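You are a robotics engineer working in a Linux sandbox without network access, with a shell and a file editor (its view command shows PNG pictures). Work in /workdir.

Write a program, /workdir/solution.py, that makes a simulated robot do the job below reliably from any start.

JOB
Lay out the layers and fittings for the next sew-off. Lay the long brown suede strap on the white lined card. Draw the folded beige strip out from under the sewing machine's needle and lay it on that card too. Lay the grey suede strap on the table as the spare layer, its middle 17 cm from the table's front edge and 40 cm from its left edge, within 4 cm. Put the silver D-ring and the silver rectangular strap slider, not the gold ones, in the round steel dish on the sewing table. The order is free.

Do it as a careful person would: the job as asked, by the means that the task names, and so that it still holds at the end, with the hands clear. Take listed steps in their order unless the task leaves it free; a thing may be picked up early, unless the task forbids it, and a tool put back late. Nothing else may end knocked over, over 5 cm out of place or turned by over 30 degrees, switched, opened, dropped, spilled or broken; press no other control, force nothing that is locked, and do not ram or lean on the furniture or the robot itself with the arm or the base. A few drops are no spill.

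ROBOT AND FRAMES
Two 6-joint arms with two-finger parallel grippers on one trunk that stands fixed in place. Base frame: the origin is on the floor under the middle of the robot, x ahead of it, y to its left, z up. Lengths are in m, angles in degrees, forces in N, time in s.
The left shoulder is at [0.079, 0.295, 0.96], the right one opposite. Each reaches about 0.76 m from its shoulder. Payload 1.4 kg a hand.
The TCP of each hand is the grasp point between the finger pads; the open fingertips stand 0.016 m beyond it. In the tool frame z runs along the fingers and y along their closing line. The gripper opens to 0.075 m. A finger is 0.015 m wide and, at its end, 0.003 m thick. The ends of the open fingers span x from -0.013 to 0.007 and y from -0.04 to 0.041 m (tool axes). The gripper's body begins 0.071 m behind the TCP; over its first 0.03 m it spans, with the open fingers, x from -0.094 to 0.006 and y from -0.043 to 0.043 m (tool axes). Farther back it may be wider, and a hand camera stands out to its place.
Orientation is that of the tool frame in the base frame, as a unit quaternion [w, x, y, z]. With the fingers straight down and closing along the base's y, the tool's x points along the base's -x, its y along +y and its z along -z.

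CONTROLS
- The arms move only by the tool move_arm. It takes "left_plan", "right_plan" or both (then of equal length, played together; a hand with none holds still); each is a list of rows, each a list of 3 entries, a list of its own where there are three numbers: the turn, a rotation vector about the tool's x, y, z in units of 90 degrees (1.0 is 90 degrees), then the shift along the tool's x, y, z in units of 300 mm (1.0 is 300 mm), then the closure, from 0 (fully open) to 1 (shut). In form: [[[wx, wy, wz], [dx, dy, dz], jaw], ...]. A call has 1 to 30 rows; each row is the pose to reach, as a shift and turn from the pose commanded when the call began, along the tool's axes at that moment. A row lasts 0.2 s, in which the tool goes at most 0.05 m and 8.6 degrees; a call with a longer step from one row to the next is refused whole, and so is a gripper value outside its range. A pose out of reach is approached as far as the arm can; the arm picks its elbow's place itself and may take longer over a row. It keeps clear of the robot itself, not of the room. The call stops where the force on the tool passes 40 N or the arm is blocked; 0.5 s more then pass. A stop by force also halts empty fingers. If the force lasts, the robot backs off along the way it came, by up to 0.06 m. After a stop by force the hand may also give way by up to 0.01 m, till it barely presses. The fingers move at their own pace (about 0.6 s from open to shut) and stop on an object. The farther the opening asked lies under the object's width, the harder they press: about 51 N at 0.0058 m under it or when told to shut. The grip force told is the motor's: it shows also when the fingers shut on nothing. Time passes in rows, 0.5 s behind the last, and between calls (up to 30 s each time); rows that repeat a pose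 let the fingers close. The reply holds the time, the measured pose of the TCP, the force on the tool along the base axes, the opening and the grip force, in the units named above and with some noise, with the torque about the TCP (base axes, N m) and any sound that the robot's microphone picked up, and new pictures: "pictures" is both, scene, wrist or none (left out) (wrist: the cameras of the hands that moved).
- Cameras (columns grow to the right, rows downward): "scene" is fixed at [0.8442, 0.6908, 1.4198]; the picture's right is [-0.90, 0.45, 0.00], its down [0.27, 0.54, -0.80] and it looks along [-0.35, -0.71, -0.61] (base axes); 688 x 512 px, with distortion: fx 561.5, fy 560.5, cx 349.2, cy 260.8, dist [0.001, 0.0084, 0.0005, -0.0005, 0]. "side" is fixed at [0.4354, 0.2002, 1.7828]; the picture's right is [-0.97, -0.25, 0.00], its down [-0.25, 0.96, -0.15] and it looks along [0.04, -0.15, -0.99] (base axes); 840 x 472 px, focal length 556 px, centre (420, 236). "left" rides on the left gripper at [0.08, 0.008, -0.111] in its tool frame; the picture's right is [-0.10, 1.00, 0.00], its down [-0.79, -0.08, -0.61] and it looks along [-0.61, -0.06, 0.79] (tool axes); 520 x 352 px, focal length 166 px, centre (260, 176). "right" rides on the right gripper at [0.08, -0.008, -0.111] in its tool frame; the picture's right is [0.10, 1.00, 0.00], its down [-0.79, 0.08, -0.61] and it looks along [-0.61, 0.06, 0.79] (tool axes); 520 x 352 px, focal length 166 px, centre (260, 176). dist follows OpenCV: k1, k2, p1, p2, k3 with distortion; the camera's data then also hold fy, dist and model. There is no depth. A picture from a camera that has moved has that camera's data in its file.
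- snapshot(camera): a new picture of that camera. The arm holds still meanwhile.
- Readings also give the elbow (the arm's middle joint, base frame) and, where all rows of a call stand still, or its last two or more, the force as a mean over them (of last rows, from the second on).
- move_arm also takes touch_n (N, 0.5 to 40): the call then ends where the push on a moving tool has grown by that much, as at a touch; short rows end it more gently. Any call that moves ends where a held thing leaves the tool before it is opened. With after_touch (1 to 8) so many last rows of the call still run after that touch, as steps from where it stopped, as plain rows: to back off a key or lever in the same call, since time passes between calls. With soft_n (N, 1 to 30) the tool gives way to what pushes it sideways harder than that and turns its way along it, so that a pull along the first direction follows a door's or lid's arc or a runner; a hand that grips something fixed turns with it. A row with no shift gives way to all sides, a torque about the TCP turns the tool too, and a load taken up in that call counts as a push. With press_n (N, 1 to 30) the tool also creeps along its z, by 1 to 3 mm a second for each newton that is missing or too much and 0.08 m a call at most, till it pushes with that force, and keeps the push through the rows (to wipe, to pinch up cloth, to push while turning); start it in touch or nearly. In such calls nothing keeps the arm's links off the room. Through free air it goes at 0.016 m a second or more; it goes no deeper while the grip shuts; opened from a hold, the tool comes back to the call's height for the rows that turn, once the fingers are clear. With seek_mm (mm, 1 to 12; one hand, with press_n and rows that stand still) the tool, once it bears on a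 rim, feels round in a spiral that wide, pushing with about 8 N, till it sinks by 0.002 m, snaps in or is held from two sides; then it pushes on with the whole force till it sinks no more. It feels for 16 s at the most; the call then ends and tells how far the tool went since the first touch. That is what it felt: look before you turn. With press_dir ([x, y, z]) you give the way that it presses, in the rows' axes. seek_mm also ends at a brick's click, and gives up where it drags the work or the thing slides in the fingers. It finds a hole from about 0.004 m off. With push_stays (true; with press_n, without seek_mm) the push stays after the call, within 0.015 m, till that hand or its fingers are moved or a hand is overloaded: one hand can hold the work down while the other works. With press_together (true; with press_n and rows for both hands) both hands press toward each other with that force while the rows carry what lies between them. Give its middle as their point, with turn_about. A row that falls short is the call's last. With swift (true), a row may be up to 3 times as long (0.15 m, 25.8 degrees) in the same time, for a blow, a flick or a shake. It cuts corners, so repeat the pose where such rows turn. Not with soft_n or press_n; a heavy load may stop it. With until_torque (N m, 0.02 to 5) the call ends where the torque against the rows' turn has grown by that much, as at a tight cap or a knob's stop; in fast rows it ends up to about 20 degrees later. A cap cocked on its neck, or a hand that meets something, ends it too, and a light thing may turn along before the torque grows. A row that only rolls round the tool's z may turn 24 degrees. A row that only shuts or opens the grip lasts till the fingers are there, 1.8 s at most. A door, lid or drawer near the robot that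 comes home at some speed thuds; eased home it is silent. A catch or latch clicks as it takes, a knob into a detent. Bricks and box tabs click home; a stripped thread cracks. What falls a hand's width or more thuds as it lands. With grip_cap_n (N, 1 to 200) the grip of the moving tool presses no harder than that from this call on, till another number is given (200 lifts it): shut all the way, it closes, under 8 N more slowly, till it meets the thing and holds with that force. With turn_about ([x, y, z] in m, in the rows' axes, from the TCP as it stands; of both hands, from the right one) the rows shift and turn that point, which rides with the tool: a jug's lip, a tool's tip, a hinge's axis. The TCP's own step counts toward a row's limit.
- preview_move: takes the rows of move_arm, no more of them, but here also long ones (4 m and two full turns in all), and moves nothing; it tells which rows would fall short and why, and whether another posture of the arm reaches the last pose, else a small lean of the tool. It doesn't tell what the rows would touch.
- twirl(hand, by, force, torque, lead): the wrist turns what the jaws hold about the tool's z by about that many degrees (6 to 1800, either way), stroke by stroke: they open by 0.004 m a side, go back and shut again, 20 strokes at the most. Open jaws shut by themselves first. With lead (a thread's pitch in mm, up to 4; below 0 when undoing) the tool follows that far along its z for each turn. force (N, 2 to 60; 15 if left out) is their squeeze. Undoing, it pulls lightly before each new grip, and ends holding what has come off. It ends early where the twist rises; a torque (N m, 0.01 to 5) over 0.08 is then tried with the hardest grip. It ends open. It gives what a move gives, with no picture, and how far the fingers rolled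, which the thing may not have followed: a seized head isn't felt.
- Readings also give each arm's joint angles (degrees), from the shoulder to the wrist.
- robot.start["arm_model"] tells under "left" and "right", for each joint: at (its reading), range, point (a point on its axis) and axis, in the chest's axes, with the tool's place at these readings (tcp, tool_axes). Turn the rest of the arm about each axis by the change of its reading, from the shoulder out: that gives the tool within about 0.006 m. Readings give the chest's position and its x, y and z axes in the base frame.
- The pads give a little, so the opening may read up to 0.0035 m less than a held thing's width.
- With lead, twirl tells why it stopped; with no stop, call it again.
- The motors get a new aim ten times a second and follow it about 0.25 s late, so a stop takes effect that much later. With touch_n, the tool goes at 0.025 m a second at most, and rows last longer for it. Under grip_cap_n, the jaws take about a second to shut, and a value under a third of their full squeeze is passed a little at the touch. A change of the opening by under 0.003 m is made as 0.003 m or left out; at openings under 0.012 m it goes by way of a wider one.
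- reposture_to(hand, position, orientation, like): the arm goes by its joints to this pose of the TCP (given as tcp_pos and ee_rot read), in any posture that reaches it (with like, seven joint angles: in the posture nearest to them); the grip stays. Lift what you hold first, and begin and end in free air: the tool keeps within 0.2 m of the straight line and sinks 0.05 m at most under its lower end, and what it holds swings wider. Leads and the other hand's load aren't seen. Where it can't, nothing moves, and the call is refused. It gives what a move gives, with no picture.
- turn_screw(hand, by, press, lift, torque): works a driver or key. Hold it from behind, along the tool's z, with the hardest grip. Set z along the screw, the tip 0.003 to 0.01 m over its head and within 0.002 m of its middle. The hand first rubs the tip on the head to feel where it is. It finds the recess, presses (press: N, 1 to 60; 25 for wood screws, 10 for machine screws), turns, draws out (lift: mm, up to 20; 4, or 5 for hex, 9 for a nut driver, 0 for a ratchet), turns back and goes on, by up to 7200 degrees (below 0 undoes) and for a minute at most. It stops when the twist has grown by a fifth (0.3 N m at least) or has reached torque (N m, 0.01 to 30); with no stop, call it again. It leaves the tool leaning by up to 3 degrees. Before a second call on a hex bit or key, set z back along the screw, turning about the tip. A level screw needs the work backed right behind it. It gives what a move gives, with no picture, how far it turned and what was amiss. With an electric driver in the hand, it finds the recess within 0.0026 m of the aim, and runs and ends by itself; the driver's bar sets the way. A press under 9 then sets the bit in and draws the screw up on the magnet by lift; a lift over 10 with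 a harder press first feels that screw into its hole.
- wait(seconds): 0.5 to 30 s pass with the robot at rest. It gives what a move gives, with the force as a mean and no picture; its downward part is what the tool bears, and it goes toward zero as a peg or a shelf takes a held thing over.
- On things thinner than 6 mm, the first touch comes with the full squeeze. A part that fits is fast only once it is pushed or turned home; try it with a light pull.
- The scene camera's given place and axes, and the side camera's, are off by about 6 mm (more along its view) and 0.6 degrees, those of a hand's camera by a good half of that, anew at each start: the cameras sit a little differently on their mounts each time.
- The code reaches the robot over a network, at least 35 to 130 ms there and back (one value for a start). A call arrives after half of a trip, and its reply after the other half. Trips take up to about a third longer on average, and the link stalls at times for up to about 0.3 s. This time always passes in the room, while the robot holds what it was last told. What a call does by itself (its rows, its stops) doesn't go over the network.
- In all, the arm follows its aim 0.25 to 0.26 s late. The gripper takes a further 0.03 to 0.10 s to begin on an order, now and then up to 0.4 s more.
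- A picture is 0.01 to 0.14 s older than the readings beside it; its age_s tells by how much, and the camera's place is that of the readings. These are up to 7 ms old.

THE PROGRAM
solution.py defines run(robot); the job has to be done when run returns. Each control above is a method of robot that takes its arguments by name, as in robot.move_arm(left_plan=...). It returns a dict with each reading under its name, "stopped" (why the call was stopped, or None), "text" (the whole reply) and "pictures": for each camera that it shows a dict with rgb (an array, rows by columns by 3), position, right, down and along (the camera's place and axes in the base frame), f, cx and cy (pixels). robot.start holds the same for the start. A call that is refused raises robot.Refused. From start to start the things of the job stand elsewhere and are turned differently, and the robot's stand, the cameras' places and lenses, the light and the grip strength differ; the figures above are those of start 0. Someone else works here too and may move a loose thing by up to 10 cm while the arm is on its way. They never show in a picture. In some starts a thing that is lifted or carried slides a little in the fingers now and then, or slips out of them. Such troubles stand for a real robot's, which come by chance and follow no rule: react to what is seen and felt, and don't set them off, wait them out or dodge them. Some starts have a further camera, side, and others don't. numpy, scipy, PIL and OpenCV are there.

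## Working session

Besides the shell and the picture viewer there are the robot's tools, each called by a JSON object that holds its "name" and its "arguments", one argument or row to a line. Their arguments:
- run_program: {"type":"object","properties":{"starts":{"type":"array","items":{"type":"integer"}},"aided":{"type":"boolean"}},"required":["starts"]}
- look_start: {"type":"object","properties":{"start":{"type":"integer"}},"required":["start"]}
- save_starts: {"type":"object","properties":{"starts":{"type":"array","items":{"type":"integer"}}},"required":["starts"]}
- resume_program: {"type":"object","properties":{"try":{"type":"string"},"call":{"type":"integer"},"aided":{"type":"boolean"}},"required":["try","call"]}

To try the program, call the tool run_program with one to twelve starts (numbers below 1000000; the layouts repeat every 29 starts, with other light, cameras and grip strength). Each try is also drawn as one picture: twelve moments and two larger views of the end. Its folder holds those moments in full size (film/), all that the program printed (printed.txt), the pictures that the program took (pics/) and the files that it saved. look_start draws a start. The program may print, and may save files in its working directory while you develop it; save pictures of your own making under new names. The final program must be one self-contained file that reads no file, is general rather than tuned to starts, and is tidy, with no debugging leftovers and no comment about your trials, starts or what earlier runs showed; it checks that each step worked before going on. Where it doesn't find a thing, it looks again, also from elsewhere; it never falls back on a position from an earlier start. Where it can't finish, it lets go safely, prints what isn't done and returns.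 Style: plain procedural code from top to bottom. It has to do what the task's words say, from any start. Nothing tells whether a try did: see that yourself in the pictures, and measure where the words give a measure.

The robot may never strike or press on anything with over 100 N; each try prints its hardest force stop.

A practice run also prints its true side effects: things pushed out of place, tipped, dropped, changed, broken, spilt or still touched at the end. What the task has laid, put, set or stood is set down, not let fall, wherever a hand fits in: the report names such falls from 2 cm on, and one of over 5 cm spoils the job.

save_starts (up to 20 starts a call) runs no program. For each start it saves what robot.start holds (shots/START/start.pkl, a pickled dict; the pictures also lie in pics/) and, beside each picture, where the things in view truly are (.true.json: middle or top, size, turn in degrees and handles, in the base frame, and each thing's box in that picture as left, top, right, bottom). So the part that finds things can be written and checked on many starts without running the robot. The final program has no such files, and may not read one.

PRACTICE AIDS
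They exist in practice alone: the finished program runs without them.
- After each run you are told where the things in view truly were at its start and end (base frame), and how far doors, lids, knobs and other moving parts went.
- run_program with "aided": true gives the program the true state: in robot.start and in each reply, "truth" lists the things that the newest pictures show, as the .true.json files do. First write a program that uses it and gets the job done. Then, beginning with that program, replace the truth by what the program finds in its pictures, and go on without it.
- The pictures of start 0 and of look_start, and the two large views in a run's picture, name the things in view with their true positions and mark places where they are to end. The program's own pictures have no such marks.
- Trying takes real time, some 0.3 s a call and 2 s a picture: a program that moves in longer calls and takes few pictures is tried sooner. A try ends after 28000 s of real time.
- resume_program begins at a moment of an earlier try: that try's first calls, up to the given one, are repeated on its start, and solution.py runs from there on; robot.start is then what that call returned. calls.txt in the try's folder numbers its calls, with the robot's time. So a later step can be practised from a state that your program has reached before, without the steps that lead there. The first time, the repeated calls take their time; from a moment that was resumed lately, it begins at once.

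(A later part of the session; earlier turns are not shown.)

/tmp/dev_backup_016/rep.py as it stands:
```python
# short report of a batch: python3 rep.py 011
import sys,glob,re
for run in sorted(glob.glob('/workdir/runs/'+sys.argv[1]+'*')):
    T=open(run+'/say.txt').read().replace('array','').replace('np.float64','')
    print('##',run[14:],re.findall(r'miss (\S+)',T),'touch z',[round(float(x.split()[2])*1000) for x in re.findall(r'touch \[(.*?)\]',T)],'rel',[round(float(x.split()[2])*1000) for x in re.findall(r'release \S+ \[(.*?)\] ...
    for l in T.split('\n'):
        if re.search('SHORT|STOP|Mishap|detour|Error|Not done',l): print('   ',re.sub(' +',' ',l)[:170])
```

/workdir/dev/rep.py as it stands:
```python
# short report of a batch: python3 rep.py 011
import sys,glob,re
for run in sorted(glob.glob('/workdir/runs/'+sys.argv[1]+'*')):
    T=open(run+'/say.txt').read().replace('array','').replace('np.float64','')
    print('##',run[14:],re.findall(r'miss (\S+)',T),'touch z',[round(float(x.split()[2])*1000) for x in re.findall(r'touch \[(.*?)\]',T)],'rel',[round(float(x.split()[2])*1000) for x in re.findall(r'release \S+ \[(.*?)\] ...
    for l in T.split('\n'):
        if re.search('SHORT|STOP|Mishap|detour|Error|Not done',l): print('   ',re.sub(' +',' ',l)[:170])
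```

{"name": "run_program", "arguments": {
  "starts": [147,149,152,155,158,159,162,166,171,173]
}}

```text
start 147: the program ran to its end; ended at 350 s after 230 calls; force stops 0; side effects: none; picture: runs/019_start147/film.png
truly, at the start (base frame, m): suede strap middle [0.55, 0.21, 0.761], its own corners [[0.474, 0.227, 0.763], [0.477, 0.182, 0.761], [0.626, 0.193, 0.761], [0.623, 0.238, 0.763]], 100% lying open; job card middle [0.621, 0.034, 0.76], turned -164.0 degrees; folded suede strip middle [0.802, -0.05, 0.83], its own corners [[0.857, -0.031, 0.859], [0.857, -0.069, 0.859], [0.855, -0.069, 0.861], [0.855, -0.032, 0.861]], 45% lying open; suede strap middle [0.531, 0.399, 0.761], its own corners [[0.458, 0.427, 0.763], [0.454, 0.382, 0.761], [0.603, 0.37, 0.761], [0.607, 0.415, 0.763]], 100% lying open; sewing table front top [0.51, -0.15, 0.76], turned -90.0 degrees; D-ring middle [0.41, -0.103, 0.762], turned -141.0 degrees; fittings dish middle [0.506, -0.243, 0.781], turned -89.0 degrees; strap slider middle [0.486, 0.089, 0.762], turned 118.0 degrees; zigzag slider middle [0.751, -0.15, 1.001], slid to 0.0 (shut 0.0, open 0.036)
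truly, at the end (base frame, m): suede strap middle [0.609, 0.049, 0.768], its own corners [[0.532, 0.056, 0.763], [0.541, 0.012, 0.761], [0.686, 0.044, 0.765], [0.676, 0.087, 0.77]], 99% lying open; job card middle [0.624, 0.033, 0.76], turned -164.0 degrees; folded suede strip middle [0.645, 0.007, 0.769], its own corners [[0.701, 0.039, 0.784], [0.71, 0.003, 0.783], [0.709, 0.002, 0.784], [0.701, 0.038, 0.785]], 46% lying open; suede strap middle [0.549, 0.211, 0.767], its own corners [[0.474, 0.231, 0.763], [0.476, 0.187, 0.761], [0.624, 0.19, 0.77], [0.623, 0.235, 0.768]], 100% lying open; sewing table front top [0.51, -0.15, 0.76], turned -90.0 degrees; D-ring middle [0.502, -0.22, 0.776], turned -140.0 degrees; fittings dish middle [0.506, -0.243, 0.781], turned -89.0 degrees; strap slider middle [0.5, -0.267, 0.776], turned 130.0 degrees
truly, parts that move: zigzag slider slides from 0 (shut) to 36 (open) mm: 0 at the start, 0 to 0 on the way, 0 at the end; leather clip jaw turns from 0 (shut) to 28 (open) degrees: -0 at the start, -0 to -0 on the way, -0 at the end; slide plate slides from 0 (shut) to 50 (open) mm: 0 at the start, 0 to 0 on the way, 0 at the end; thread tension dial turns from 0 (shut) to 240 (open) degrees: -0 at the start, -0 to -0 on the way, 0 at the end; needle bar slides from -24 (shut) to 10 (open) mm: -0 at the start, -0 to -0 on the way, -0 at the end; presser foot thumb screw turns from 0 (shut) to 90 (open) degrees: 0 at the start, 0 to 0 on the way, 0 at the end; presser foot slides from 0 (shut) to 12 (open) mm: 11.4 at the start, 11.4 to 11.7 on the way, 11.7 at the end; foot pressure knob turns from 0 (shut) to 180 (open) degrees: 90 at the start, 90 to 90 on the way, 90 at the end
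All is laid out.

start 149: the program ran to its end; ended at 598 s after 344 calls; force stops 0; side effects: suede loop on the floor; picture: runs/019_start149/film.png
truly, at the start (base frame, m): suede strap middle [0.55, 0.26, 0.761], its own corners [[0.474, 0.277, 0.763], [0.477, 0.232, 0.761], [0.626, 0.243, 0.761], [0.623, 0.288, 0.763]], 100% lying open; job card middle [0.605, 0.054, 0.76], turned 111.0 degrees; folded suede strip middle [0.802, 0.0, 0.83], its own corners [[0.857, 0.019, 0.859], [0.857, -0.019, 0.859], [0.855, -0.019, 0.861], [0.855, 0.018, 0.861]], 45% lying open; suede strap middle [0.531, 0.449, 0.761], its own corners [[0.458, 0.477, 0.763], [0.454, 0.432, 0.761], [0.603, 0.42, 0.761], [0.607, 0.465, 0.763]], 100% lying open; sewing table front top [0.51, -0.1, 0.76], turned -90.0 degrees; D-ring middle [0.395, -0.188, 0.762], turned -82.0 degrees; fittings dish middle [0.582, -0.149, 0.781], turned -3.0 degrees; strap slider middle [0.51, -0.043, 0.762], turned 164.0 degrees
truly, at the end (base frame, m): suede strap middle [0.641, 0.076, 0.767], its own corners [[0.566, 0.092, 0.777], [0.569, 0.048, 0.769], [0.717, 0.059, 0.766], [0.714, 0.103, 0.769]], 100% lying open; job card middle [0.627, 0.06, 0.76], turned 105.0 degrees; folded suede strip middle [0.32, 0.028, 0.017], its own corners [[0.354, 0.08, 0.001], [0.318, 0.091, 0.001], [0.321, 0.089, 0.0], [0.356, 0.077, 0.0]], 48% lying open; suede strap middle [0.544, 0.261, 0.764], its own corners [[0.47, 0.285, 0.762], [0.469, 0.24, 0.761], [0.618, 0.237, 0.767], [0.62, 0.282, 0.766]], 100% lying open; sewing table front top [0.51, -0.1, 0.76], turned -90.0 degrees; D-ring middle [0.578, -0.127, 0.776], turned -84.0 degrees; fittings dish middle [0.582, -0.149, 0.781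], turned -3.0 degrees; strap slider middle [0.581, -0.172, 0.776], turned 161.0 degrees
truly, parts that move: slide plate slides from 0 (shut) to 50 (open) mm: 0 at the start, 0 to 0 on the way, 0 at the end; leather clip jaw turns from 0 (shut) to 28 (open) degrees: -0 at the start, -0 to -0 on the way, -0 at the end; thread tension dial turns from 0 (shut) to 240 (open) degrees: -0 at the start, -0 to -0 on the way, 0 at the end; presser foot thumb screw turns from 0 (shut) to 90 (open) degrees: 0 at the start, 0 to 0 on the way, 0 at the end; presser foot slides from 0 (shut) to 12 (open) mm: 11.4 at the start, 11.4 to 11.7 on the way, 11.7 at the end; zigzag slider slides from 0 (shut) to 36 (open) mm: 0 at the start, 0 to 0 on the way, 0 at the end; drop feed knob turns from 0 (shut) to 90 (open) degrees: 0 at the start, 0 to 0 on the way, 0 at the end; foot pressure knob turns from 0 (shut) to 180 (open) degrees: 90 at the start, 90 to 90 on the way, 90 at the end
Mishap: the fingers missed the beige strip.
Mishap: no hand can get at the beige strip.
Mishap: the fingers missed the beige strip.
Mishap: no hand can get at the beige strip.
Mishap: the fingers missed the beige strip.
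Mishap: no hand can get at the beige strip.
Mishap: the brown strap slipped out of the fingers.
Not done: beige strip.

start 152: the program ran to its end; ended at 406 s after 242 calls; force stops 0; side effects: none; picture: runs/019_start152/film.png
truly, at the start (base frame, m): suede strap middle [0.17, 0.467, 0.761], its own corners [[0.104, 0.425, 0.763], [0.138, 0.396, 0.761], [0.236, 0.509, 0.761], [0.201, 0.538, 0.763]], 100% lying open; job card middle [0.26, 0.304, 0.76], turned -73.0 degrees; folded suede strip middle [0.532, 0.462, 0.83], its own corners [[0.557, 0.514, 0.859], [0.584, 0.487, 0.859], [0.583, 0.485, 0.861], [0.556, 0.512, 0.861]], 45% lying open; suede strap middle [0.022, 0.587, 0.761], its own corners [[-0.049, 0.555, 0.763], [-0.02, 0.521, 0.761], [0.094, 0.618, 0.761], [0.065, 0.652, 0.763]], 100% lying open; sewing table front top [0.396, 0.184, 0.76], turned -45.0 degrees; D-ring middle [0.303, 0.142, 0.762], turned -114.0 degrees; fittings dish middle [0.468, 0.028, 0.781], turned 30.0 degrees; strap slider middle [0.398, 0.258, 0.762], turned -62.0 degrees; thread tension dial middle [0.529, 0.405, 0.926], turned to -0.0 degrees (shut 0.0, open 240.0); foot pressure knob middle [0.535, 0.466, 1.054], turned to 90.0 degrees (shut 0.0, open 180.0); zigzag slider middle [0.566, 0.354, 1.001], slid to 0.0 (shut 0.0, open 0.036); needle bar middle [0.531, 0.458, 0.884], slid to -0.0 (shut -0.024, open 0.01); doubled suede offcut middle [0.346, 0.557, 0.762], its own corners [[0.344, 0.624, 0.761], [0.384, 0.612, 0.761], [0.385, 0.604, 0.762], [0.345, 0.617, 0.762]], 55% lying open; presser foot middle [0.535, 0.467, 0.863], slid to 0.0114 (shut 0.0, open 0.012); slide plate middle [0.498, 0.49, 0.821], slid to 0.0 (shut 0.0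, open 0.05); presser foot lever middle [0.568, 0.499, 0.933], turned to 81.1 degrees (shut 0.0, open 85.0)
truly, at the end (base frame, m): suede strap middle [0.24, 0.294, 0.773], its own corners [[0.247, 0.37, 0.783], [0.204, 0.363, 0.772], [0.233, 0.218, 0.761], [0.276, 0.226, 0.766]], 96% lying open; job card middle [0.262, 0.304, 0.76], turned -71.0 degrees; folded suede strip middle [0.28, 0.315, 0.772], its own corners [[0.333, 0.279, 0.787], [0.304, 0.256, 0.787], [0.299, 0.257, 0.799], [0.329, 0.28, 0.8]], 46% lying open; suede strap middle [0.168, 0.471, 0.767], its own corners [[0.101, 0.432, 0.762], [0.134, 0.402, 0.761], [0.235, 0.51, 0.77], [0.203, 0.54, 0.77]], 99% lying open; sewing table front top [0.396, 0.184, 0.76], turned -45.0 degrees; D-ring middle [0.451, 0.041, 0.776], turned -119.0 degrees; fittings dish middle [0.468, 0.028, 0.781], turned 31.0 degrees; strap slider middle [0.485, 0.005, 0.776], turned -79.0 degrees; foot pressure knob middle [0.535, 0.466, 1.054], turned to 90.0 degrees (shut 0.0, open 180.0); thread tension dial middle [0.529, 0.405, 0.926], turned to 0.0 degrees (shut 0.0, open 240.0); needle bar middle [0.531, 0.458, 0.884], slid to -0.0 (shut -0.024, open 0.01); doubled suede offcut middle [0.346, 0.557, 0.762], its own corners [[0.344, 0.624, 0.761], [0.384, 0.612, 0.761], [0.385, 0.604, 0.762], [0.345, 0.617, 0.762]], 55% lying open; slide plate middle [0.498, 0.49, 0.821], slid to 0.0 (shut 0.0, open 0.05); presser foot middle [0.535, 0.467, 0.863], slid to 0.0117 (shut 0.0, open 0.012); doubled suede offcut middle [0.282, 0.6, 0.762], its own corners [[0.301, 0.658, 0.761], [0.336, 0.63, 0.761], [0.329, 0.624, 0.762], [0.294, 0.652, 0.762]], 55% lying open; presser foot lever middle [0.568, 0.498, 0.934], turned to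 83.0 degrees (shut 0.0, open 85.0)
truly, parts that move: thread tension dial turns from 0 (shut) to 240 (open) degrees: -0 at the start, -0 to -0 on the way, 0 at the end; foot pressure knob turns from 0 (shut) to 180 (open) degrees: 90 at the start, 90 to 90 on the way, 90 at the end; zigzag slider slides from 0 (shut) to 36 (open) mm: 0 at the start, 0 to 0 on the way, 0 at the end; needle bar slides from -24 (shut) to 10 (open) mm: -0 at the start, -0 to -0 on the way, -0 at the end; presser foot slides from 0 (shut) to 12 (open) mm: 11.4 at the start, 11.4 to 11.7 on the way, 11.7 at the end; slide plate slides from 0 (shut) to 50 (open) mm: 0 at the start, 0 to 0 on the way, 0 at the end; presser foot lever turns from 0 (shut) to 85 (open) degrees: 81.1 at the start, 81.1 to 83.4 on the way, 83 at the end; presser foot thumb screw turns from 0 (shut) to 90 (open) degrees: 0 at the start, 0 to 0 on the way, 0 at the end
Mishap: the fingers missed the beige strip.
All is laid out.

start 155: the program ran to its end; ended at 369 s after 229 calls; force stops 0; side effects: none; picture: runs/019_start155/film.png
truly, at the start (base frame, m): suede strap middle [0.5, 0.16, 0.761], its own corners [[0.424, 0.177, 0.763], [0.427, 0.132, 0.761], [0.576, 0.143, 0.761], [0.573, 0.188, 0.763]], 100% lying open; job card middle [0.451, 0.056, 0.76], turned -168.0 degrees; folded suede strip middle [0.752, -0.1, 0.83], its own corners [[0.807, -0.081, 0.859], [0.807, -0.119, 0.859], [0.805, -0.119, 0.861], [0.805, -0.082, 0.861]], 45% lying open; suede strap middle [0.481, 0.349, 0.761], its own corners [[0.408, 0.377, 0.763], [0.404, 0.332, 0.761], [0.553, 0.32, 0.761], [0.557, 0.365, 0.763]], 100% lying open; sewing table front top [0.46, -0.2, 0.76], turned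 -90.0 degrees; D-ring middle [0.381, -0.111, 0.762], turned -179.0 degrees; fittings dish middle [0.528, -0.24, 0.781], turned -137.0 degrees; strap slider middle [0.404, -0.074, 0.762], turned -81.0 degrees; zigzag slider middle [0.701, -0.2, 1.001], slid to 0.0 (shut 0.0, open 0.036); thread tension dial middle [0.71, -0.138, 0.926], turned to -0.0 degrees (shut 0.0, open 240.0); thread take-up lever middle [0.733, -0.107, 0.997], turned to 0.0 degrees (shut -25.0, open 60.0); stitch length dial middle [0.702, -0.322, 0.972], turned to 200.0 degrees (shut 0.0, open 250.0); reverse button middle [0.705, -0.322, 0.917], slid to -0.0 (shut 0.0, open 0.007); doubled suede offcut middle [0.673, 0.175, 0.762], its own corners [[0.729, 0.202, 0.761], [0.733, 0.158, 0.761], [0.724, 0.159, 0.762], [0.719, 0.203, 0.762]], 55% lying open; drop feed knob middle [0.693, -0.305, 0.832], turned to 0.0 degrees (shut 0.0, open 90.0)
truly, at the end (base frame, m): suede strap middle [0.443, 0.073, 0.767], its own corners [[0.366, 0.081, 0.762], [0.374, 0.037, 0.761], [0.52, 0.066, 0.767], [0.511, 0.11, 0.77]], 100% lying open; job card middle [0.454, 0.058, 0.76], turned -168.0 degrees; folded suede strip middle [0.468, 0.029, 0.77], its own corners [[0.511, 0.069, 0.796], [0.527, 0.035, 0.796], [0.526, 0.034, 0.797], [0.51, 0.068, 0.797]], 45% lying open; suede strap middle [0.497, 0.164, 0.767], its own corners [[0.422, 0.186, 0.762], [0.423, 0.141, 0.761], [0.571, 0.143, 0.77], [0.571, 0.187, 0.769]], 100% lying open; sewing table front top [0.46, -0.2, 0.76], turned -90.0 degrees; D-ring middle [0.529, -0.218, 0.776], turned -176.0 degrees; fittings dish middle [0.528, -0.24, 0.781], turned -137.0 degrees; strap slider middle [0.526, -0.263, 0.776], turned -80.0 degrees; stitch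 length dial middle [0.702, -0.322, 0.972], turned to 200.0 degrees (shut 0.0, open 250.0); reverse button middle [0.705, -0.322, 0.917], slid to -0.0 (shut 0.0, open 0.007); power switch middle [0.705, -0.332, 0.882], slid to 0.02 (shut 0.0, open 0.02)
truly, parts that move: zigzag slider slides from 0 (shut) to 36 (open) mm: 0 at the start, 0 to 0 on the way, 0 at the end; thread tension dial turns from 0 (shut) to 240 (open) degrees: -0 at the start, -0 to -0 on the way, 0 at the end; thread take-up lever turns from -25 (shut) to 60 (open) degrees: 0 at the start, 0 to 0 on the way, 0 at the end; stitch length dial turns from 0 (shut) to 250 (open) degrees: 200 at the start, 200 to 200 on the way, 200 at the end; reverse button slides from 0 (shut) to 7 (open) mm: -0 at the start, -0 to -0 on the way, -0 at the end; drop feed knob turns from 0 (shut) to 90 (open) degrees: 0 at the start, 0 to 0 on the way, 0 at the end; power switch slides from 0 (shut) to 20 (open) mm: 20 at the start, 20 to 20 on the way, 20 at the end; leather clip jaw turns from 0 (shut) to 28 (open) degrees: -0 at the start, -0 to -0 on the way, -0 at the end
All is laid out.

start 158: the program ran to its end; ended at 365 s after 242 calls; force stops 0; side effects: job card was pushed out of place; picture: runs/019_start158/film.png
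truly, at the start (base frame, m): suede strap middle [0.55, 0.26, 0.761], its own corners [[0.474, 0.277, 0.763], [0.477, 0.232, 0.761], [0.626, 0.243, 0.761], [0.623, 0.288, 0.763]], 100% lying open; job card middle [0.569, 0.062, 0.76], turned -8.0 degrees; folded suede strip middle [0.802, 0.0, 0.83], its own corners [[0.857, 0.019, 0.859], [0.857, -0.019, 0.859], [0.855, -0.019, 0.861], [0.855, 0.018, 0.861]], 45% lying open; suede strap middle [0.531, 0.449, 0.761], its own corners [[0.458, 0.477, 0.763], [0.454, 0.432, 0.761], [0.603, 0.42, 0.761], [0.607, 0.465, 0.763]], 100% lying open; sewing table front top [0.51, -0.1, 0.76], turned -90.0 degrees; D-ring middle [0.42, -0.085, 0.762], turned 177.0 degrees; fittings dish middle [0.499, -0.272, 0.781], turned -22.0 degrees; strap slider middle [0.517, -0.136, 0.762], turned -158.0 degrees; zigzag slider middle [0.751, -0.1, 1.001], slid to 0.0 (shut 0.0, open 0.036)
truly, at the end (base frame, m): suede strap middle [0.588, 0.075, 0.767], its own corners [[0.544, 0.139, 0.764], [0.516, 0.104, 0.761], [0.634, 0.013, 0.765], [0.66, 0.048, 0.77]], 100% lying open; job card middle [0.579, 0.06, 0.76], turned -39.0 degrees; folded suede strip middle [0.559, 0.038, 0.77], its own corners [[0.617, 0.026, 0.797], [0.599, -0.007, 0.797], [0.603, 0.003, 0.798], [0.618, 0.038, 0.794]], 50% lying open; suede strap middle [0.542, 0.261, 0.765], its own corners [[0.467, 0.283, 0.762], [0.468, 0.238, 0.761], [0.617, 0.24, 0.768], [0.616, 0.285, 0.767]], 100% lying open; sewing table front top [0.51, -0.1, 0.76], turned -90.0 degrees; D-ring middle [0.496, -0.248, 0.776], turned 166.0 degrees; fittings dish middle [0.499, -0.272, 0.781], turned -22.0 degrees; strap slider middle [0.501, -0.292, 0.776], turned -159.0 degrees
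truly, parts that move: zigzag slider slides from 0 (shut) to 36 (open) mm: 0 at the start, 0 to 0 on the way, 0 at the end; slide plate slides from 0 (shut) to 50 (open) mm: 0 at the start, 0 to 0 on the way, 0 at the end; leather clip jaw turns from 0 (shut) to 28 (open) degrees: -0 at the start, -0 to -0 on the way, -0 at the end; thread tension dial turns from 0 (shut) to 240 (open) degrees: -0 at the start, -0 to -0 on the way, 0 at the end; presser foot slides from 0 (shut) to 12 (open) mm: 11.4 at the start, 11.4 to 11.7 on the way, 11.7 at the end; presser foot lever turns from 0 (shut) to 85 (open) degrees: 81.1 at the start, 81.1 to 83.3 on the way, 83 at the end; needle bar slides from -24 (shut) to 10 (open) mm: -0 at the start, -0.1 to -0 on the way, -0.1 at the end; presser foot thumb screw turns from 0 (shut) to 90 (open) degrees: 0 at the start, 0 to 0 on the way, 0 at the end
All is laid out.

start 159: the program ran to its end; ended at 529 s after 334 calls; force stops 0; side effects: none; picture: runs/019_start159/film.png
truly, at the start (base frame, m): suede strap middle [0.55, 0.21, 0.761], its own corners [[0.474, 0.227, 0.763], [0.477, 0.182, 0.761], [0.626, 0.193, 0.761], [0.623, 0.238, 0.763]], 100% lying open; job card middle [0.542, 0.044, 0.76], turned 7.0 degrees; folded suede strip middle [0.802, -0.05, 0.83], its own corners [[0.857, -0.031, 0.859], [0.857, -0.069, 0.859], [0.855, -0.069, 0.861], [0.855, -0.032, 0.861]], 45% lying open; suede strap middle [0.531, 0.399, 0.761], its own corners [[0.458, 0.427, 0.763], [0.454, 0.382, 0.761], [0.603, 0.37, 0.761], [0.607, 0.415, 0.763]], 100% lying open; sewing table front top [0.51, -0.15, 0.76], turned -90.0 degrees; D-ring middle [0.539, -0.165, 0.762], turned -102.0 degrees;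 fittings dish middle [0.476, -0.319, 0.781], turned -121.0 degrees; strap slider middle [0.625, -0.113, 0.762], turned -143.0 degrees
truly, at the end (base frame, m): suede strap middle [0.543, 0.067, 0.767], its own corners [[0.473, 0.1, 0.761], [0.466, 0.056, 0.761], [0.615, 0.039, 0.763], [0.62, 0.078, 0.773]], 96% lying open; job card middle [0.552, 0.042, 0.76], turned 9.0 degrees; folded suede strip middle [0.529, 0.017, 0.773], its own corners [[0.59, 0.011, 0.792], [0.578, -0.017, 0.796], [0.58, -0.011, 0.804], [0.589, 0.012, 0.801]], 46% lying open; suede strap middle [0.551, 0.211, 0.765], its own corners [[0.476, 0.231, 0.763], [0.477, 0.186, 0.763], [0.626, 0.19, 0.767], [0.625, 0.235, 0.766]], 100% lying open; sewing table front top [0.51, -0.15, 0.76], turned -90.0 degrees; D-ring middle [0.477, -0.297, 0.776], turned -107.0 degrees; fittings dish middle [0.476, -0.319, 0.781], turned -121.0 degrees; strap slider middle [0.477, -0.343, 0.776], turned -140.0 degrees
truly, parts that move: leather clip jaw turns from 0 (shut) to 28 (open) degrees: -0 at the start, -0 to -0 on the way, -0 at the end; slide plate slides from 0 (shut) to 50 (open) mm: 0 at the start, 0 to 0 on the way, 0 at the end; thread tension dial turns from 0 (shut) to 240 (open) degrees: -0 at the start, -0 to -0 on the way, 0 at the end; presser foot slides from 0 (shut) to 12 (open) mm: 11.4 at the start, 11.4 to 11.7 on the way, 11.7 at the end; zigzag slider slides from 0 (shut) to 36 (open) mm: 0 at the start, 0 to 0 on the way, 0 at the end; foot pressure knob turns from 0 (shut) to 180 (open) degrees: 90 at the start, 90 to 90 on the way, 90 at the end; stitch length dial turns from 0 (shut) to 250 (open) degrees: 200 at the start, 200 to 200 on the way, 200 at the end; reverse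 button slides from 0 (shut) to 7 (open) mm: -0 at the start, -0 to -0 on the way, -0 at the end
All is laid out.

start 162: the program ran to its end; ended at 360 s after 238 calls; force stops 0; side effects: none; picture: runs/019_start162/film.png
truly, at the start (base frame, m): suede strap middle [0.55, 0.21, 0.761], its own corners [[0.474, 0.227, 0.763], [0.477, 0.182, 0.761], [0.626, 0.193, 0.761], [0.623, 0.238, 0.763]], 100% lying open; job card middle [0.596, 0.042, 0.76], turned -41.0 degrees; folded suede strip middle [0.802, -0.05, 0.83], its own corners [[0.857, -0.031, 0.859], [0.857, -0.069, 0.859], [0.855, -0.069, 0.861], [0.855, -0.032, 0.861]], 45% lying open; suede strap middle [0.531, 0.399, 0.761], its own corners [[0.458, 0.427, 0.763], [0.454, 0.382, 0.761], [0.603, 0.37, 0.761], [0.607, 0.415, 0.763]], 100% lying open; sewing table front top [0.51, -0.15, 0.76], turned -90.0 degrees; D-ring middle [0.43, 0.025, 0.762], turned -10.0 degrees; fittings dish middle [0.599, -0.299, 0.781], turned -163.0 degrees; strap slider middle [0.611, -0.103, 0.762], turned 113.0 degrees
truly, at the end (base frame, m): suede strap middle [0.607, 0.065, 0.768], its own corners [[0.544, 0.111, 0.769], [0.529, 0.069, 0.772], [0.67, 0.02, 0.761], [0.684, 0.062, 0.762]], 100% lying open; job card middle [0.601, 0.045, 0.76], turned -20.0 degrees; folded suede strip middle [0.586, 0.017, 0.77], its own corners [[0.645, 0.006, 0.795], [0.627, -0.026, 0.796], [0.624, -0.028, 0.797], [0.643, 0.004, 0.797]], 47% lying open; suede strap middle [0.545, 0.211, 0.764], its own corners [[0.47, 0.233, 0.762], [0.471, 0.188, 0.762], [0.62, 0.189, 0.766], [0.619, 0.234, 0.765]], 100% lying open; sewing table front top [0.51, -0.15, 0.76], turned -90.0 degrees; D-ring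 middle [0.595, -0.276, 0.776], turned -8.0 degrees; fittings dish middle [0.599, -0.299, 0.781], turned -163.0 degrees; strap slider middle [0.597, -0.325, 0.776], turned 130.0 degrees
truly, parts that move: leather clip jaw turns from 0 (shut) to 28 (open) degrees: -0 at the start, -0 to -0 on the way, -0 at the end; slide plate slides from 0 (shut) to 50 (open) mm: 0 at the start, 0 to 0 on the way, 0 at the end; thread tension dial turns from 0 (shut) to 240 (open) degrees: -0 at the start, -0 to -0 on the way, 0 at the end; presser foot slides from 0 (shut) to 12 (open) mm: 11.4 at the start, 11.4 to 11.7 on the way, 11.7 at the end; zigzag slider slides from 0 (shut) to 36 (open) mm: 0 at the start, 0 to 0 on the way, 0 at the end; foot pressure knob turns from 0 (shut) to 180 (open) degrees: 90 at the start, 90 to 90 on the way, 90 at the end; needle bar slides from -24 (shut) to 10 (open) mm: -0 at the start, -0 to -0 on the way, -0 at the end; stitch length dial turns from 0 (shut) to 250 (open) degrees: 200 at the start, 200 to 200 on the way, 200 at the end
All is laid out.

start 166: the program ran to its end; ended at 357 s after 223 calls; force stops 0; side effects: none; picture: runs/019_start166/film.png
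truly, at the start (base frame, m): suede strap middle [0.55, 0.21, 0.761], its own corners [[0.474, 0.227, 0.763], [0.477, 0.182, 0.761], [0.626, 0.193, 0.761], [0.623, 0.238, 0.763]], 100% lying open; job card middle [0.477, -0.046, 0.76], turned -22.0 degrees; folded suede strip middle [0.802, -0.05, 0.83], its own corners [[0.857, -0.031, 0.859], [0.857, -0.069, 0.859], [0.855, -0.069, 0.861], [0.855, -0.032, 0.861]], 45% lying open; suede strap middle [0.531, 0.399, 0.761], its own corners [[0.458, 0.427, 0.763], [0.454, 0.382, 0.761], [0.603, 0.37, 0.761], [0.607, 0.415, 0.763]], 100% lying open; sewing table front top [0.51, -0.15, 0.76], turned -90.0 degrees; D-ring middle [0.489, -0.23, 0.762], turned 123.0 degrees; fittings dish middle [0.509, -0.392, 0.781], turned -40.0 degrees; strap slider middle [0.527, -0.129, 0.762], turned 150.0 degrees
truly, at the end (base frame, m): suede strap middle [0.481, -0.024, 0.769], its own corners [[0.421, 0.024, 0.761], [0.404, -0.017, 0.761], [0.542, -0.071, 0.776], [0.558, -0.029, 0.774]], 100% lying open; job card middle [0.477, -0.046, 0.76], turned -22.0 degrees; folded suede strip middle [0.488, -0.073, 0.769], its own corners [[0.554, -0.062, 0.781], [0.548, -0.099, 0.782], [0.546, -0.102, 0.783], [0.552, -0.065, 0.782]], 48% lying open; suede strap middle [0.546, 0.212, 0.764], its own corners [[0.471, 0.232, 0.762], [0.472, 0.187, 0.762], [0.621, 0.192, 0.766], [0.62, 0.237, 0.766]], 100% lying open; sewing table front top [0.51, -0.15, 0.76], turned -90.0 degrees; D-ring middle [0.506, -0.373, 0.776], turned 120.0 degrees; fittings dish middle [0.509, -0.392, 0.781], turned -40.0 degrees; strap slider middle [0.505, -0.419, 0.776], turned 151.0 degrees
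truly, parts that move: leather clip jaw turns from 0 (shut) to 28 (open) degrees: -0 at the start, -0 to -0 on the way, -0 at the end; slide plate slides from 0 (shut) to 50 (open) mm: 0 at the start, 0 to 0 on the way, 0 at the end; thread tension dial turns from 0 (shut) to 240 (open) degrees: -0 at the start, -0 to -0 on the way, 0 at the end; presser foot slides from 0 (shut) to 12 (open) mm: 11.4 at the start, 11.4 to 11.7 on the way, 11.7 at the end; zigzag slider slides from 0 (shut) to 36 (open) mm: 0 at the start, 0 to 0 on the way, 0 at the end; foot pressure knob turns from 0 (shut) to 180 (open) degrees: 90 at the start, 90 to 90 on the way, 90 at the end; drop feed knob turns from 0 (shut) to 90 (open) degrees: 0 at the start, 0 to 0 on the way, 0 at the end; needle bar slides from -24 (shut) to 10 (open) mm: -0 at the start, -0 to -0 on the way, -0 at the end
All is laid out.

start 171: the program ran to its end; ended at 376 s after 227 calls; force stops 0; side effects: none; picture: runs/019_start171/film.png
truly, at the start (base frame, m): suede strap middle [0.5, 0.21, 0.761], its own corners [[0.424, 0.227, 0.763], [0.427, 0.182, 0.761], [0.576, 0.193, 0.761], [0.573, 0.238, 0.763]], 100% lying open; job card middle [0.561, 0.056, 0.76], turned 109.0 degrees; folded suede strip middle [0.752, -0.05, 0.83], its own corners [[0.807, -0.031, 0.859], [0.807, -0.069, 0.859], [0.805, -0.069, 0.861], [0.805, -0.032, 0.861]], 45% lying open; suede strap middle [0.481, 0.399, 0.761], its own corners [[0.408, 0.427, 0.763], [0.404, 0.382, 0.761], [0.553, 0.37, 0.761], [0.557, 0.415, 0.763]], 100% lying open; sewing table front top [0.46, -0.15, 0.76], turned -90.0 degrees; D-ring middle [0.393, -0.005, 0.762], turned 85.0 degrees; fittings dish middle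 [0.481, -0.255, 0.781], turned -35.0 degrees; strap slider middle [0.48, -0.112, 0.762], turned 102.0 degrees; doubled suede offcut middle [0.673, 0.225, 0.762], its own corners [[0.729, 0.252, 0.761], [0.733, 0.208, 0.761], [0.724, 0.209, 0.762], [0.719, 0.253, 0.762]], 55% lying open; doubled suede offcut middle [0.689, 0.149, 0.762], its own corners [[0.735, 0.198, 0.761], [0.754, 0.161, 0.761], [0.749, 0.155, 0.762], [0.73, 0.193, 0.762]], 55% lying open; zigzag slider middle [0.701, -0.15, 1.001], slid to 0.0 (shut 0.0, open 0.036)
truly, at the end (base frame, m): suede strap middle [0.542, 0.051, 0.767], its own corners [[0.541, 0.129, 0.764], [0.498, 0.115, 0.761], [0.545, -0.026, 0.764], [0.587, -0.011, 0.769]], 100% lying open; job card middle [0.563, 0.054, 0.76], turned 109.0 degrees; folded suede strip middle [0.594, 0.057, 0.77], its own corners [[0.629, 0.003, 0.788], [0.592, -0.006, 0.788], [0.592, -0.005, 0.791], [0.628, 0.004, 0.789]], 47% lying open; suede strap middle [0.495, 0.213, 0.765], its own corners [[0.42, 0.236, 0.762], [0.42, 0.191, 0.761], [0.569, 0.19, 0.769], [0.57, 0.235, 0.767]], 100% lying open; sewing table front top [0.46, -0.15, 0.76], turned -90.0 degrees; D-ring middle [0.479, -0.232, 0.776], turned 93.0 degrees; fittings dish middle [0.481, -0.255, 0.781], turned -35.0 degrees; strap slider middle [0.477, -0.277, 0.776], turned 99.0 degrees
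truly, parts that move: zigzag slider slides from 0 (shut) to 36 (open) mm: 0 at the start, 0 to 0 on the way, 0 at the end; leather clip jaw turns from 0 (shut) to 28 (open) degrees: -0 at the start, -0 to -0 on the way, -0 at the end; slide plate slides from 0 (shut) to 50 (open) mm: 0 at the start, 0 to 0 on the way, 0 at the end; thread tension dial turns from 0 (shut) to 240 (open) degrees: -0 at the start, -0 to -0 on the way, 0 at the end; needle bar slides from -24 (shut) to 10 (open) mm: -0 at the start, -0 to -0 on the way, -0 at the end; presser foot slides from 0 (shut) to 12 (open) mm: 11.4 at the start, 11.4 to 11.7 on the way, 11.7 at the end; thread take-up lever turns from -25 (shut) to 60 (open) degrees: 0 at the start, 0 to 0.1 on the way, 0.1 at the end; foot pressure knob turns from 0 (shut) to 180 (open) degrees: 90 at the start, 90 to 90 on the way, 90 at the end
All is laid out.

start 173: the program ran to its end; ended at 348 s after 224 calls; force stops 0; side effects: none; picture: runs/019_start173/film.png
truly, at the start (base frame, m): suede strap middle [0.5, 0.21, 0.761], its own corners [[0.424, 0.227, 0.763], [0.427, 0.182, 0.761], [0.576, 0.193, 0.761], [0.573, 0.238, 0.763]], 100% lying open; job card middle [0.463, -0.003, 0.76], turned 112.0 degrees; folded suede strip middle [0.752, -0.05, 0.83], its own corners [[0.807, -0.031, 0.859], [0.807, -0.069, 0.859], [0.805, -0.069, 0.861], [0.805, -0.032, 0.861]], 45% lying open; suede strap middle [0.481, 0.399, 0.761], its own corners [[0.408, 0.427, 0.763], [0.404, 0.382, 0.761], [0.553, 0.37, 0.761], [0.557, 0.415, 0.763]], 100% lying open; sewing table front top [0.46, -0.15, 0.76], turned -90.0 degrees; D-ring middle [0.393, -0.187, 0.762], turned -67.0 degrees; fittings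 dish middle [0.512, -0.313, 0.781], turned -146.0 degrees; strap slider middle [0.394, -0.116, 0.762], turned 167.0 degrees; zigzag slider middle [0.701, -0.15, 1.001], slid to 0.0 (shut 0.0, open 0.036); stitch length dial middle [0.702, -0.272, 0.972], turned to 200.0 degrees (shut 0.0, open 250.0); doubled suede offcut middle [0.673, 0.225, 0.762], its own corners [[0.729, 0.252, 0.761], [0.733, 0.208, 0.761], [0.724, 0.209, 0.762], [0.719, 0.253, 0.762]], 55% lying open; doubled suede offcut middle [0.689, 0.149, 0.762], its own corners [[0.735, 0.198, 0.761], [0.754, 0.161, 0.761], [0.749, 0.155, 0.762], [0.73, 0.193, 0.762]], 55% lying open; thread tension dial middle [0.71, -0.088, 0.926], turned to -0.0 degrees (shut 0.0, open 240.0); reverse button middle [0.705, -0.272, 0.917], slid to -0.0 (shut 0.0, open 0.007)
truly, at the end (base frame, m): suede strap middle [0.48, 0.009, 0.772], its own corners [[0.482, 0.085, 0.761], [0.439, 0.074, 0.764], [0.478, -0.068, 0.783], [0.52, -0.057, 0.774]], 97% lying open; job card middle [0.462, -0.001, 0.76], turned 111.0 degrees; folded suede strip middle [0.431, -0.011, 0.77], its own corners [[0.378, 0.028, 0.783], [0.408, 0.05, 0.783], [0.408, 0.049, 0.784], [0.378, 0.026, 0.784]], 46% lying open; suede strap middle [0.499, 0.215, 0.765], its own corners [[0.425, 0.239, 0.762], [0.424, 0.194, 0.762], [0.573, 0.19, 0.768], [0.574, 0.235, 0.767]], 100% lying open; sewing table front top [0.46, -0.15, 0.76], turned -90.0 degrees; D-ring middle [0.512, -0.29, 0.776], turned -61.0 degrees; fittings dish middle [0.512, -0.313, 0.781], turned -146.0 degrees; strap slider middle [0.51, -0.335, 0.776], turned -170.0 degrees
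truly, parts that move: zigzag slider slides from 0 (shut) to 36 (open) mm: 0 at the start, 0 to 0 on the way, 0 at the end; stitch length dial turns from 0 (shut) to 250 (open) degrees: 200 at the start, 200 to 200 on the way, 200 at the end; thread tension dial turns from 0 (shut) to 240 (open) degrees: -0 at the start, -0 to -0 on the way, 0 at the end; reverse button slides from 0 (shut) to 7 (open) mm: -0 at the start, -0 to -0 on the way, -0 at the end; leather clip jaw turns from 0 (shut) to 28 (open) degrees: -0 at the start, -0 to -0 on the way, -0 at the end; slide plate slides from 0 (shut) to 50 (open) mm: 0 at the start, 0 to 0 on the way, 0 at the end; leather clip jaw turns from 0 (shut) to 28 (open) degrees: -0 at the start, -0 to -0 on the way, -0 at the end; leather clip jaw turns from 0 (shut) to 28 (open) degrees: -0 at the start, -0 to -0 on the way, -0 at the end
All is laid out.
```

```bash
cd /workdir/dev; python3 rep.py 019; for s in 149 158 162; do echo "#### $s"; sed -n '/===== beige/,/===== grey/p' ../runs/019_start$s/say.txt | sed 's/array//g; s/  */ /g' | cut -c1-120 | head -48; done
```

```text
## 019_start147 ['0.41'] touch z [3, 2, 4, 3, 2, -4, 3, 7, 6, 3, 4] rel [4, 5, 13, 15, 9] gap [29.8, 34.6, 38.4, 4.9, 2.7, 3.4]
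## 019_start149 ['0.39'] touch z [2, 2, 2, 2, 4, -10, -10, 3, 6, 5, 7, 3, 4] rel [8, 5, 19, 10] gap [29.9, 29.6, 0.0, 0.0, 0.0, 1.1, 2.6, 6.2]
    114 PRINT Mishap: the fingers missed the beige strip.
    132 PRINT Mishap: no hand can get at the beige strip.
    145 PRINT Mishap: the fingers missed the beige strip.
    163 PRINT Mishap: no hand can get at the beige strip.
    177 PRINT Mishap: the fingers missed the beige strip.
    195 PRINT Mishap: no hand can get at the beige strip.
    237 PRINT Mishap: the brown strap slipped out of the fingers.
    345 PRINT Not done: beige strip.
## 019_start152 ['0.31'] touch z [0, -1, -1, 2, 0, 0, -11, 2, 4, 1, 7, 2] rel [2, 9, 8, 7, 10] gap [23.8, 29.8, 0.0, 37.0, 5.0, 3.0, 2.9]
    116 PRINT Mishap: the fingers missed the beige strip.
    190 detour [0. 0. 0.09]
## 019_start155 ['0.43'] touch z [2, -2, 1, -2, -1, -11, 12, 1, 0, 1, 1] rel [1, -1, 18, 7, 6] gap [30.1, 29.7, 36.7, 4.2, 3.5, 6.3]
## 019_start158 ['0.48'] touch z [2, 1, 2, 1, 5, 1, 8, 6, 7, 5, 7] rel [2, 6, 21, 15, 14] gap [24.1, 29.8, 31.7, 3.1, 4.1, 4.6]
## 019_start159 ['0.53'] touch z [0, 0, 2, 3, 0, -2, 7, 4, 5, 4, 5, 7, 6, 5, 5] rel [2, 7, 16, 13, 11, 14, 11] gap [30.1, 29.7, 37.7, 3.7, 8.5, 4.6, 4.6, 5.5]
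## 019_start162 ['0.43'] touch z [5, 3, 5, 5, 2, 2, 6, 6, 7, 4, 8] rel [5, 9, 21, 14, 15] gap [23.8, 34.6, 38.5, 1.4, 4.7, 6.5]
## 019_start166 ['0.46'] touch z [0, -1, 0, 0, -2, 2, 5, 2, 4, 1, 3] rel [2, 2, 10, 9, 8] gap [23.8, 34.7, 37.1, 4.9, 2.8, 6.3]
## 019_start171 ['0.49'] touch z [2, 0, 0, -1, 3, -2, 5, 4, 3, 3, 5] rel [1, 1, 12, 12, 10] gap [24.1, 29.7, 36.7, 6.3, 2.8, 7.3]
## 019_start173 ['0.43'] touch z [2, 1, 2, 1, 2, 0, 6, 3, 2, 2, 4] rel [2, 3, 13, 9, 9] gap [23.9, 29.7, 36.7, 5.0, 2.8, 5.0]
#### 149
105 ===== beige strip
105 pinch beige strip left cost 1.9 tilt 66 offset -0.059
113 touch [ 0.0004 -0.0014 0.0043] 2
114 gap 0.0 19.7 [ 0.001 -0.0002 0.0035]
114 PRINT Mishap: the fingers missed the beige strip.
118 find scene card (([0.604, 0.054, 1.926]), 0.97)
118 ===== beige strip
132 strip end [ 0.6429 -0.6368 -0.0023] 0.366053792241934 [ 0.269 -1.3 ]
132 pinch beige strip left cost inf tilt 33 offset -0.033
132 PRINT Mishap: no hand can get at the beige strip.
136 find scene card (([0.604, 0.054, 1.926]), 0.97)
136 ===== beige strip
136 pinch beige strip right cost 4.0 tilt 58 offset -0.021
144 touch [-0.0005 0.001 -0.0098] 0
145 gap 0.0 41.2 [-0.0004 0.001 -0.0088]
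145 PRINT Mishap: the fingers missed the beige strip.
149 find scene card (([0.604, 0.054, 1.926]), 0.97)
149 ===== beige strip
163 strip end [ 0.6449 -0.6368 -0.0023] 0.3612670200054784 [ 0.271 -1.3 ]
163 pinch beige strip left cost inf tilt 33 offset -0.033
163 PRINT Mishap: no hand can get at the beige strip.
167 find scene card (([0.604, 0.054, 1.926]), 0.97)
167 ===== beige strip
167 pinch beige strip right cost 4.1 tilt 59 offset -0.021
176 touch [ 0.0011 0.0002 -0.0097] 0
177 gap 0.0 45.8 [ 0.0009 0.0003 -0.0109]
177 PRINT Mishap: the fingers missed the beige strip.
181 find scene card (([0.604, 0.054, 1.926]), 0.97)
181 ===== beige strip
195 strip end [ 0.6429 -0.6368 -0.0023] 0.36224264452094224 [ 0.269 -1.3 ]
195 pinch beige strip left cost inf tilt 33 offset -0.033
195 PRINT Mishap: no hand can get at the beige strip.
199 find scene card (([0.604, 0.054, 1.926]), 0.97)
199 ===== brown strap
199 pinch brown strap left cost 0.7 tilt 40 offset 0.000
202 find left brown strap (([0.551, 0.258, 0.076]), 0.88)
202 pinch brown strap left cost 0.7 tilt 40 offset 0.000
211 touch [-0.0002 -0.0002 0.0026] 2
212 gap 0.0011 60.1 [ 0.0238 -0.0023 0.0145]
214 find side card (([0.604, 0.054, 1.926]), 0.93)
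215 lay cost 0.0 tilt 40 heading 290
218 find left card (([0.604, 0.054, 1.926]), 0.63)
236 touch [ 0.0055 -0.0017 0.0055] 2
237 PRINT Mishap: the brown strap slipped out of the fingers.
241 find scene brown strap (([0.82 , 0.239, 2.171]), 0.0)
241 find scene card (([0.628, 0.064, 1.804]), 0.95)
242 find side brown strap (([ 0.559, -0.142, 0.521]), 0.0)
242 find side card (([0.628, 0.064, 1.804]), 0.92)
#### 158
105 ===== beige strip
105 pinch beige strip right cost 2.7 tilt 67 offset -0.059
115 touch [0.0023 0.0008 0.0048] 2
116 gap 0.0317 3.9 [0.0025 0.0024 0.0028]
120 drawn 0.0149 [-0.066 0.0009 0.0032]
124 pinch beige strip right cost 2.3 tilt 59 offset -0.021
139 touch [0.0031 0.0007 0.001 ] 1
140 gap 0.0031 7.8 [0.0082 0.0055 0.0152]
143 find side card (([0.57 , 0.069, 3.008]), 0.92)
143 lay cost 1.1 tilt 40 heading 352
146 find right card (([0.57 , 0.069, 3.008]), 0.49)
163 touch [0.0025 0.0014 0.0077] 2
164 release 0.003 [0.0047 0.0046 0.0214]
168 find scene beige strip (([0.558, 0.05 , 2.854]), 0.67)
168 find scene card (([0.572, 0.069, 2.487]), 0.67)
168 ===== brown strap
168 pinch brown strap left cost 0.2 tilt 25 offset 0.000
171 find left brown strap (([0.552, 0.266, 0.079]), 0.92)
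171 pinch brown strap left cost 0.2 tilt 25 offset 0.000
179 touch [-0.0007 -0.0005 0.006 ] 2
180 gap 0.0041 53.9 [0.015 0.0001 0.007 ]
182 find side card (([0.572, 0.069, 2.487]), 0.61)
184 lay cost 0.0 tilt 25 heading 322
189 find left card (([0.572, 0.069, 2.487]), 0.17)
190 find side card (([0.572, 0.069, 2.487]), 0.0)
191 find scene card (([0.684, 0.095, 1.597]), 0.22)
201 touch [ 0.0073 -0.0018 0.0073] 2
202 release 0.0027 [ 0.0078 -0.0017 0.0147]
206 find scene brown strap (([0.583, 0.082, 2.409]), 0.68)
206 find scene card (([0.674, 0.093, 1.335]), 0.22)
206 ===== grey strap
#### 162
111 ===== beige strip
111 pinch beige strip right cost 2.3 tilt 66 offset -0.050
120 touch [0.0028 0.0017 0.0021] 2
121 gap 0.0385 3.9 [0.0047 0.0023 0.0033]
125 drawn 0.0122 [-0.0655 0.0014 0.0057]
128 pinch beige strip right cost 3.1 tilt 58 offset -0.021
136 touch [0.0003 0.0014 0.0017] 1
137 gap 0.0014 54.1 [0.0093 0.0059 0.016 ]
140 find side card (([0.594, 0.044, 2.426]), 0.61)
140 lay cost 2.7 tilt 40 heading 329
143 find right card (([0.594, 0.044, 2.426]), 0.55)
164 touch [0.0039 0.0021 0.0065] 2
165 release 0.0011 [0.0034 0.0031 0.0207]
169 find scene beige strip (([0.589, 0.042, 2.696]), 0.81)
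169 find scene card (([0.598, 0.048, 2.8 ]), 0.68)
169 ===== brown strap
169 pinch brown strap left cost 0.2 tilt 25 offset 0.000
172 find left brown strap (([0.552, 0.211, 0.078]), 0.93)
172 pinch brown strap left cost 0.2 tilt 25 offset 0.000
179 touch [ 0.0004 -0.0005 0.0063] 2
180 gap 0.0047 32.7 [ 0.0092 -0.0025 0.0062]
182 find side card (([0.598, 0.048, 2.8 ]), 0.57)
184 lay cost 0.0 tilt 25 heading 340
187 find left card (([0.598, 0.048, 2.8 ]), 0.27)
188 find side card (([0.598, 0.048, 2.8 ]), 0.45)
199 touch [ 0.0038 -0.002 0.0068] 2
200 release 0.0029 [ 0.0045 -0.0002 0.0145]
204 find scene brown strap (([0.603, 0.065, 2.853]), 0.87)
204 find scene card (([0.598, 0.048, 2.8 ]), 0.55)
204 ===== grey strap
```

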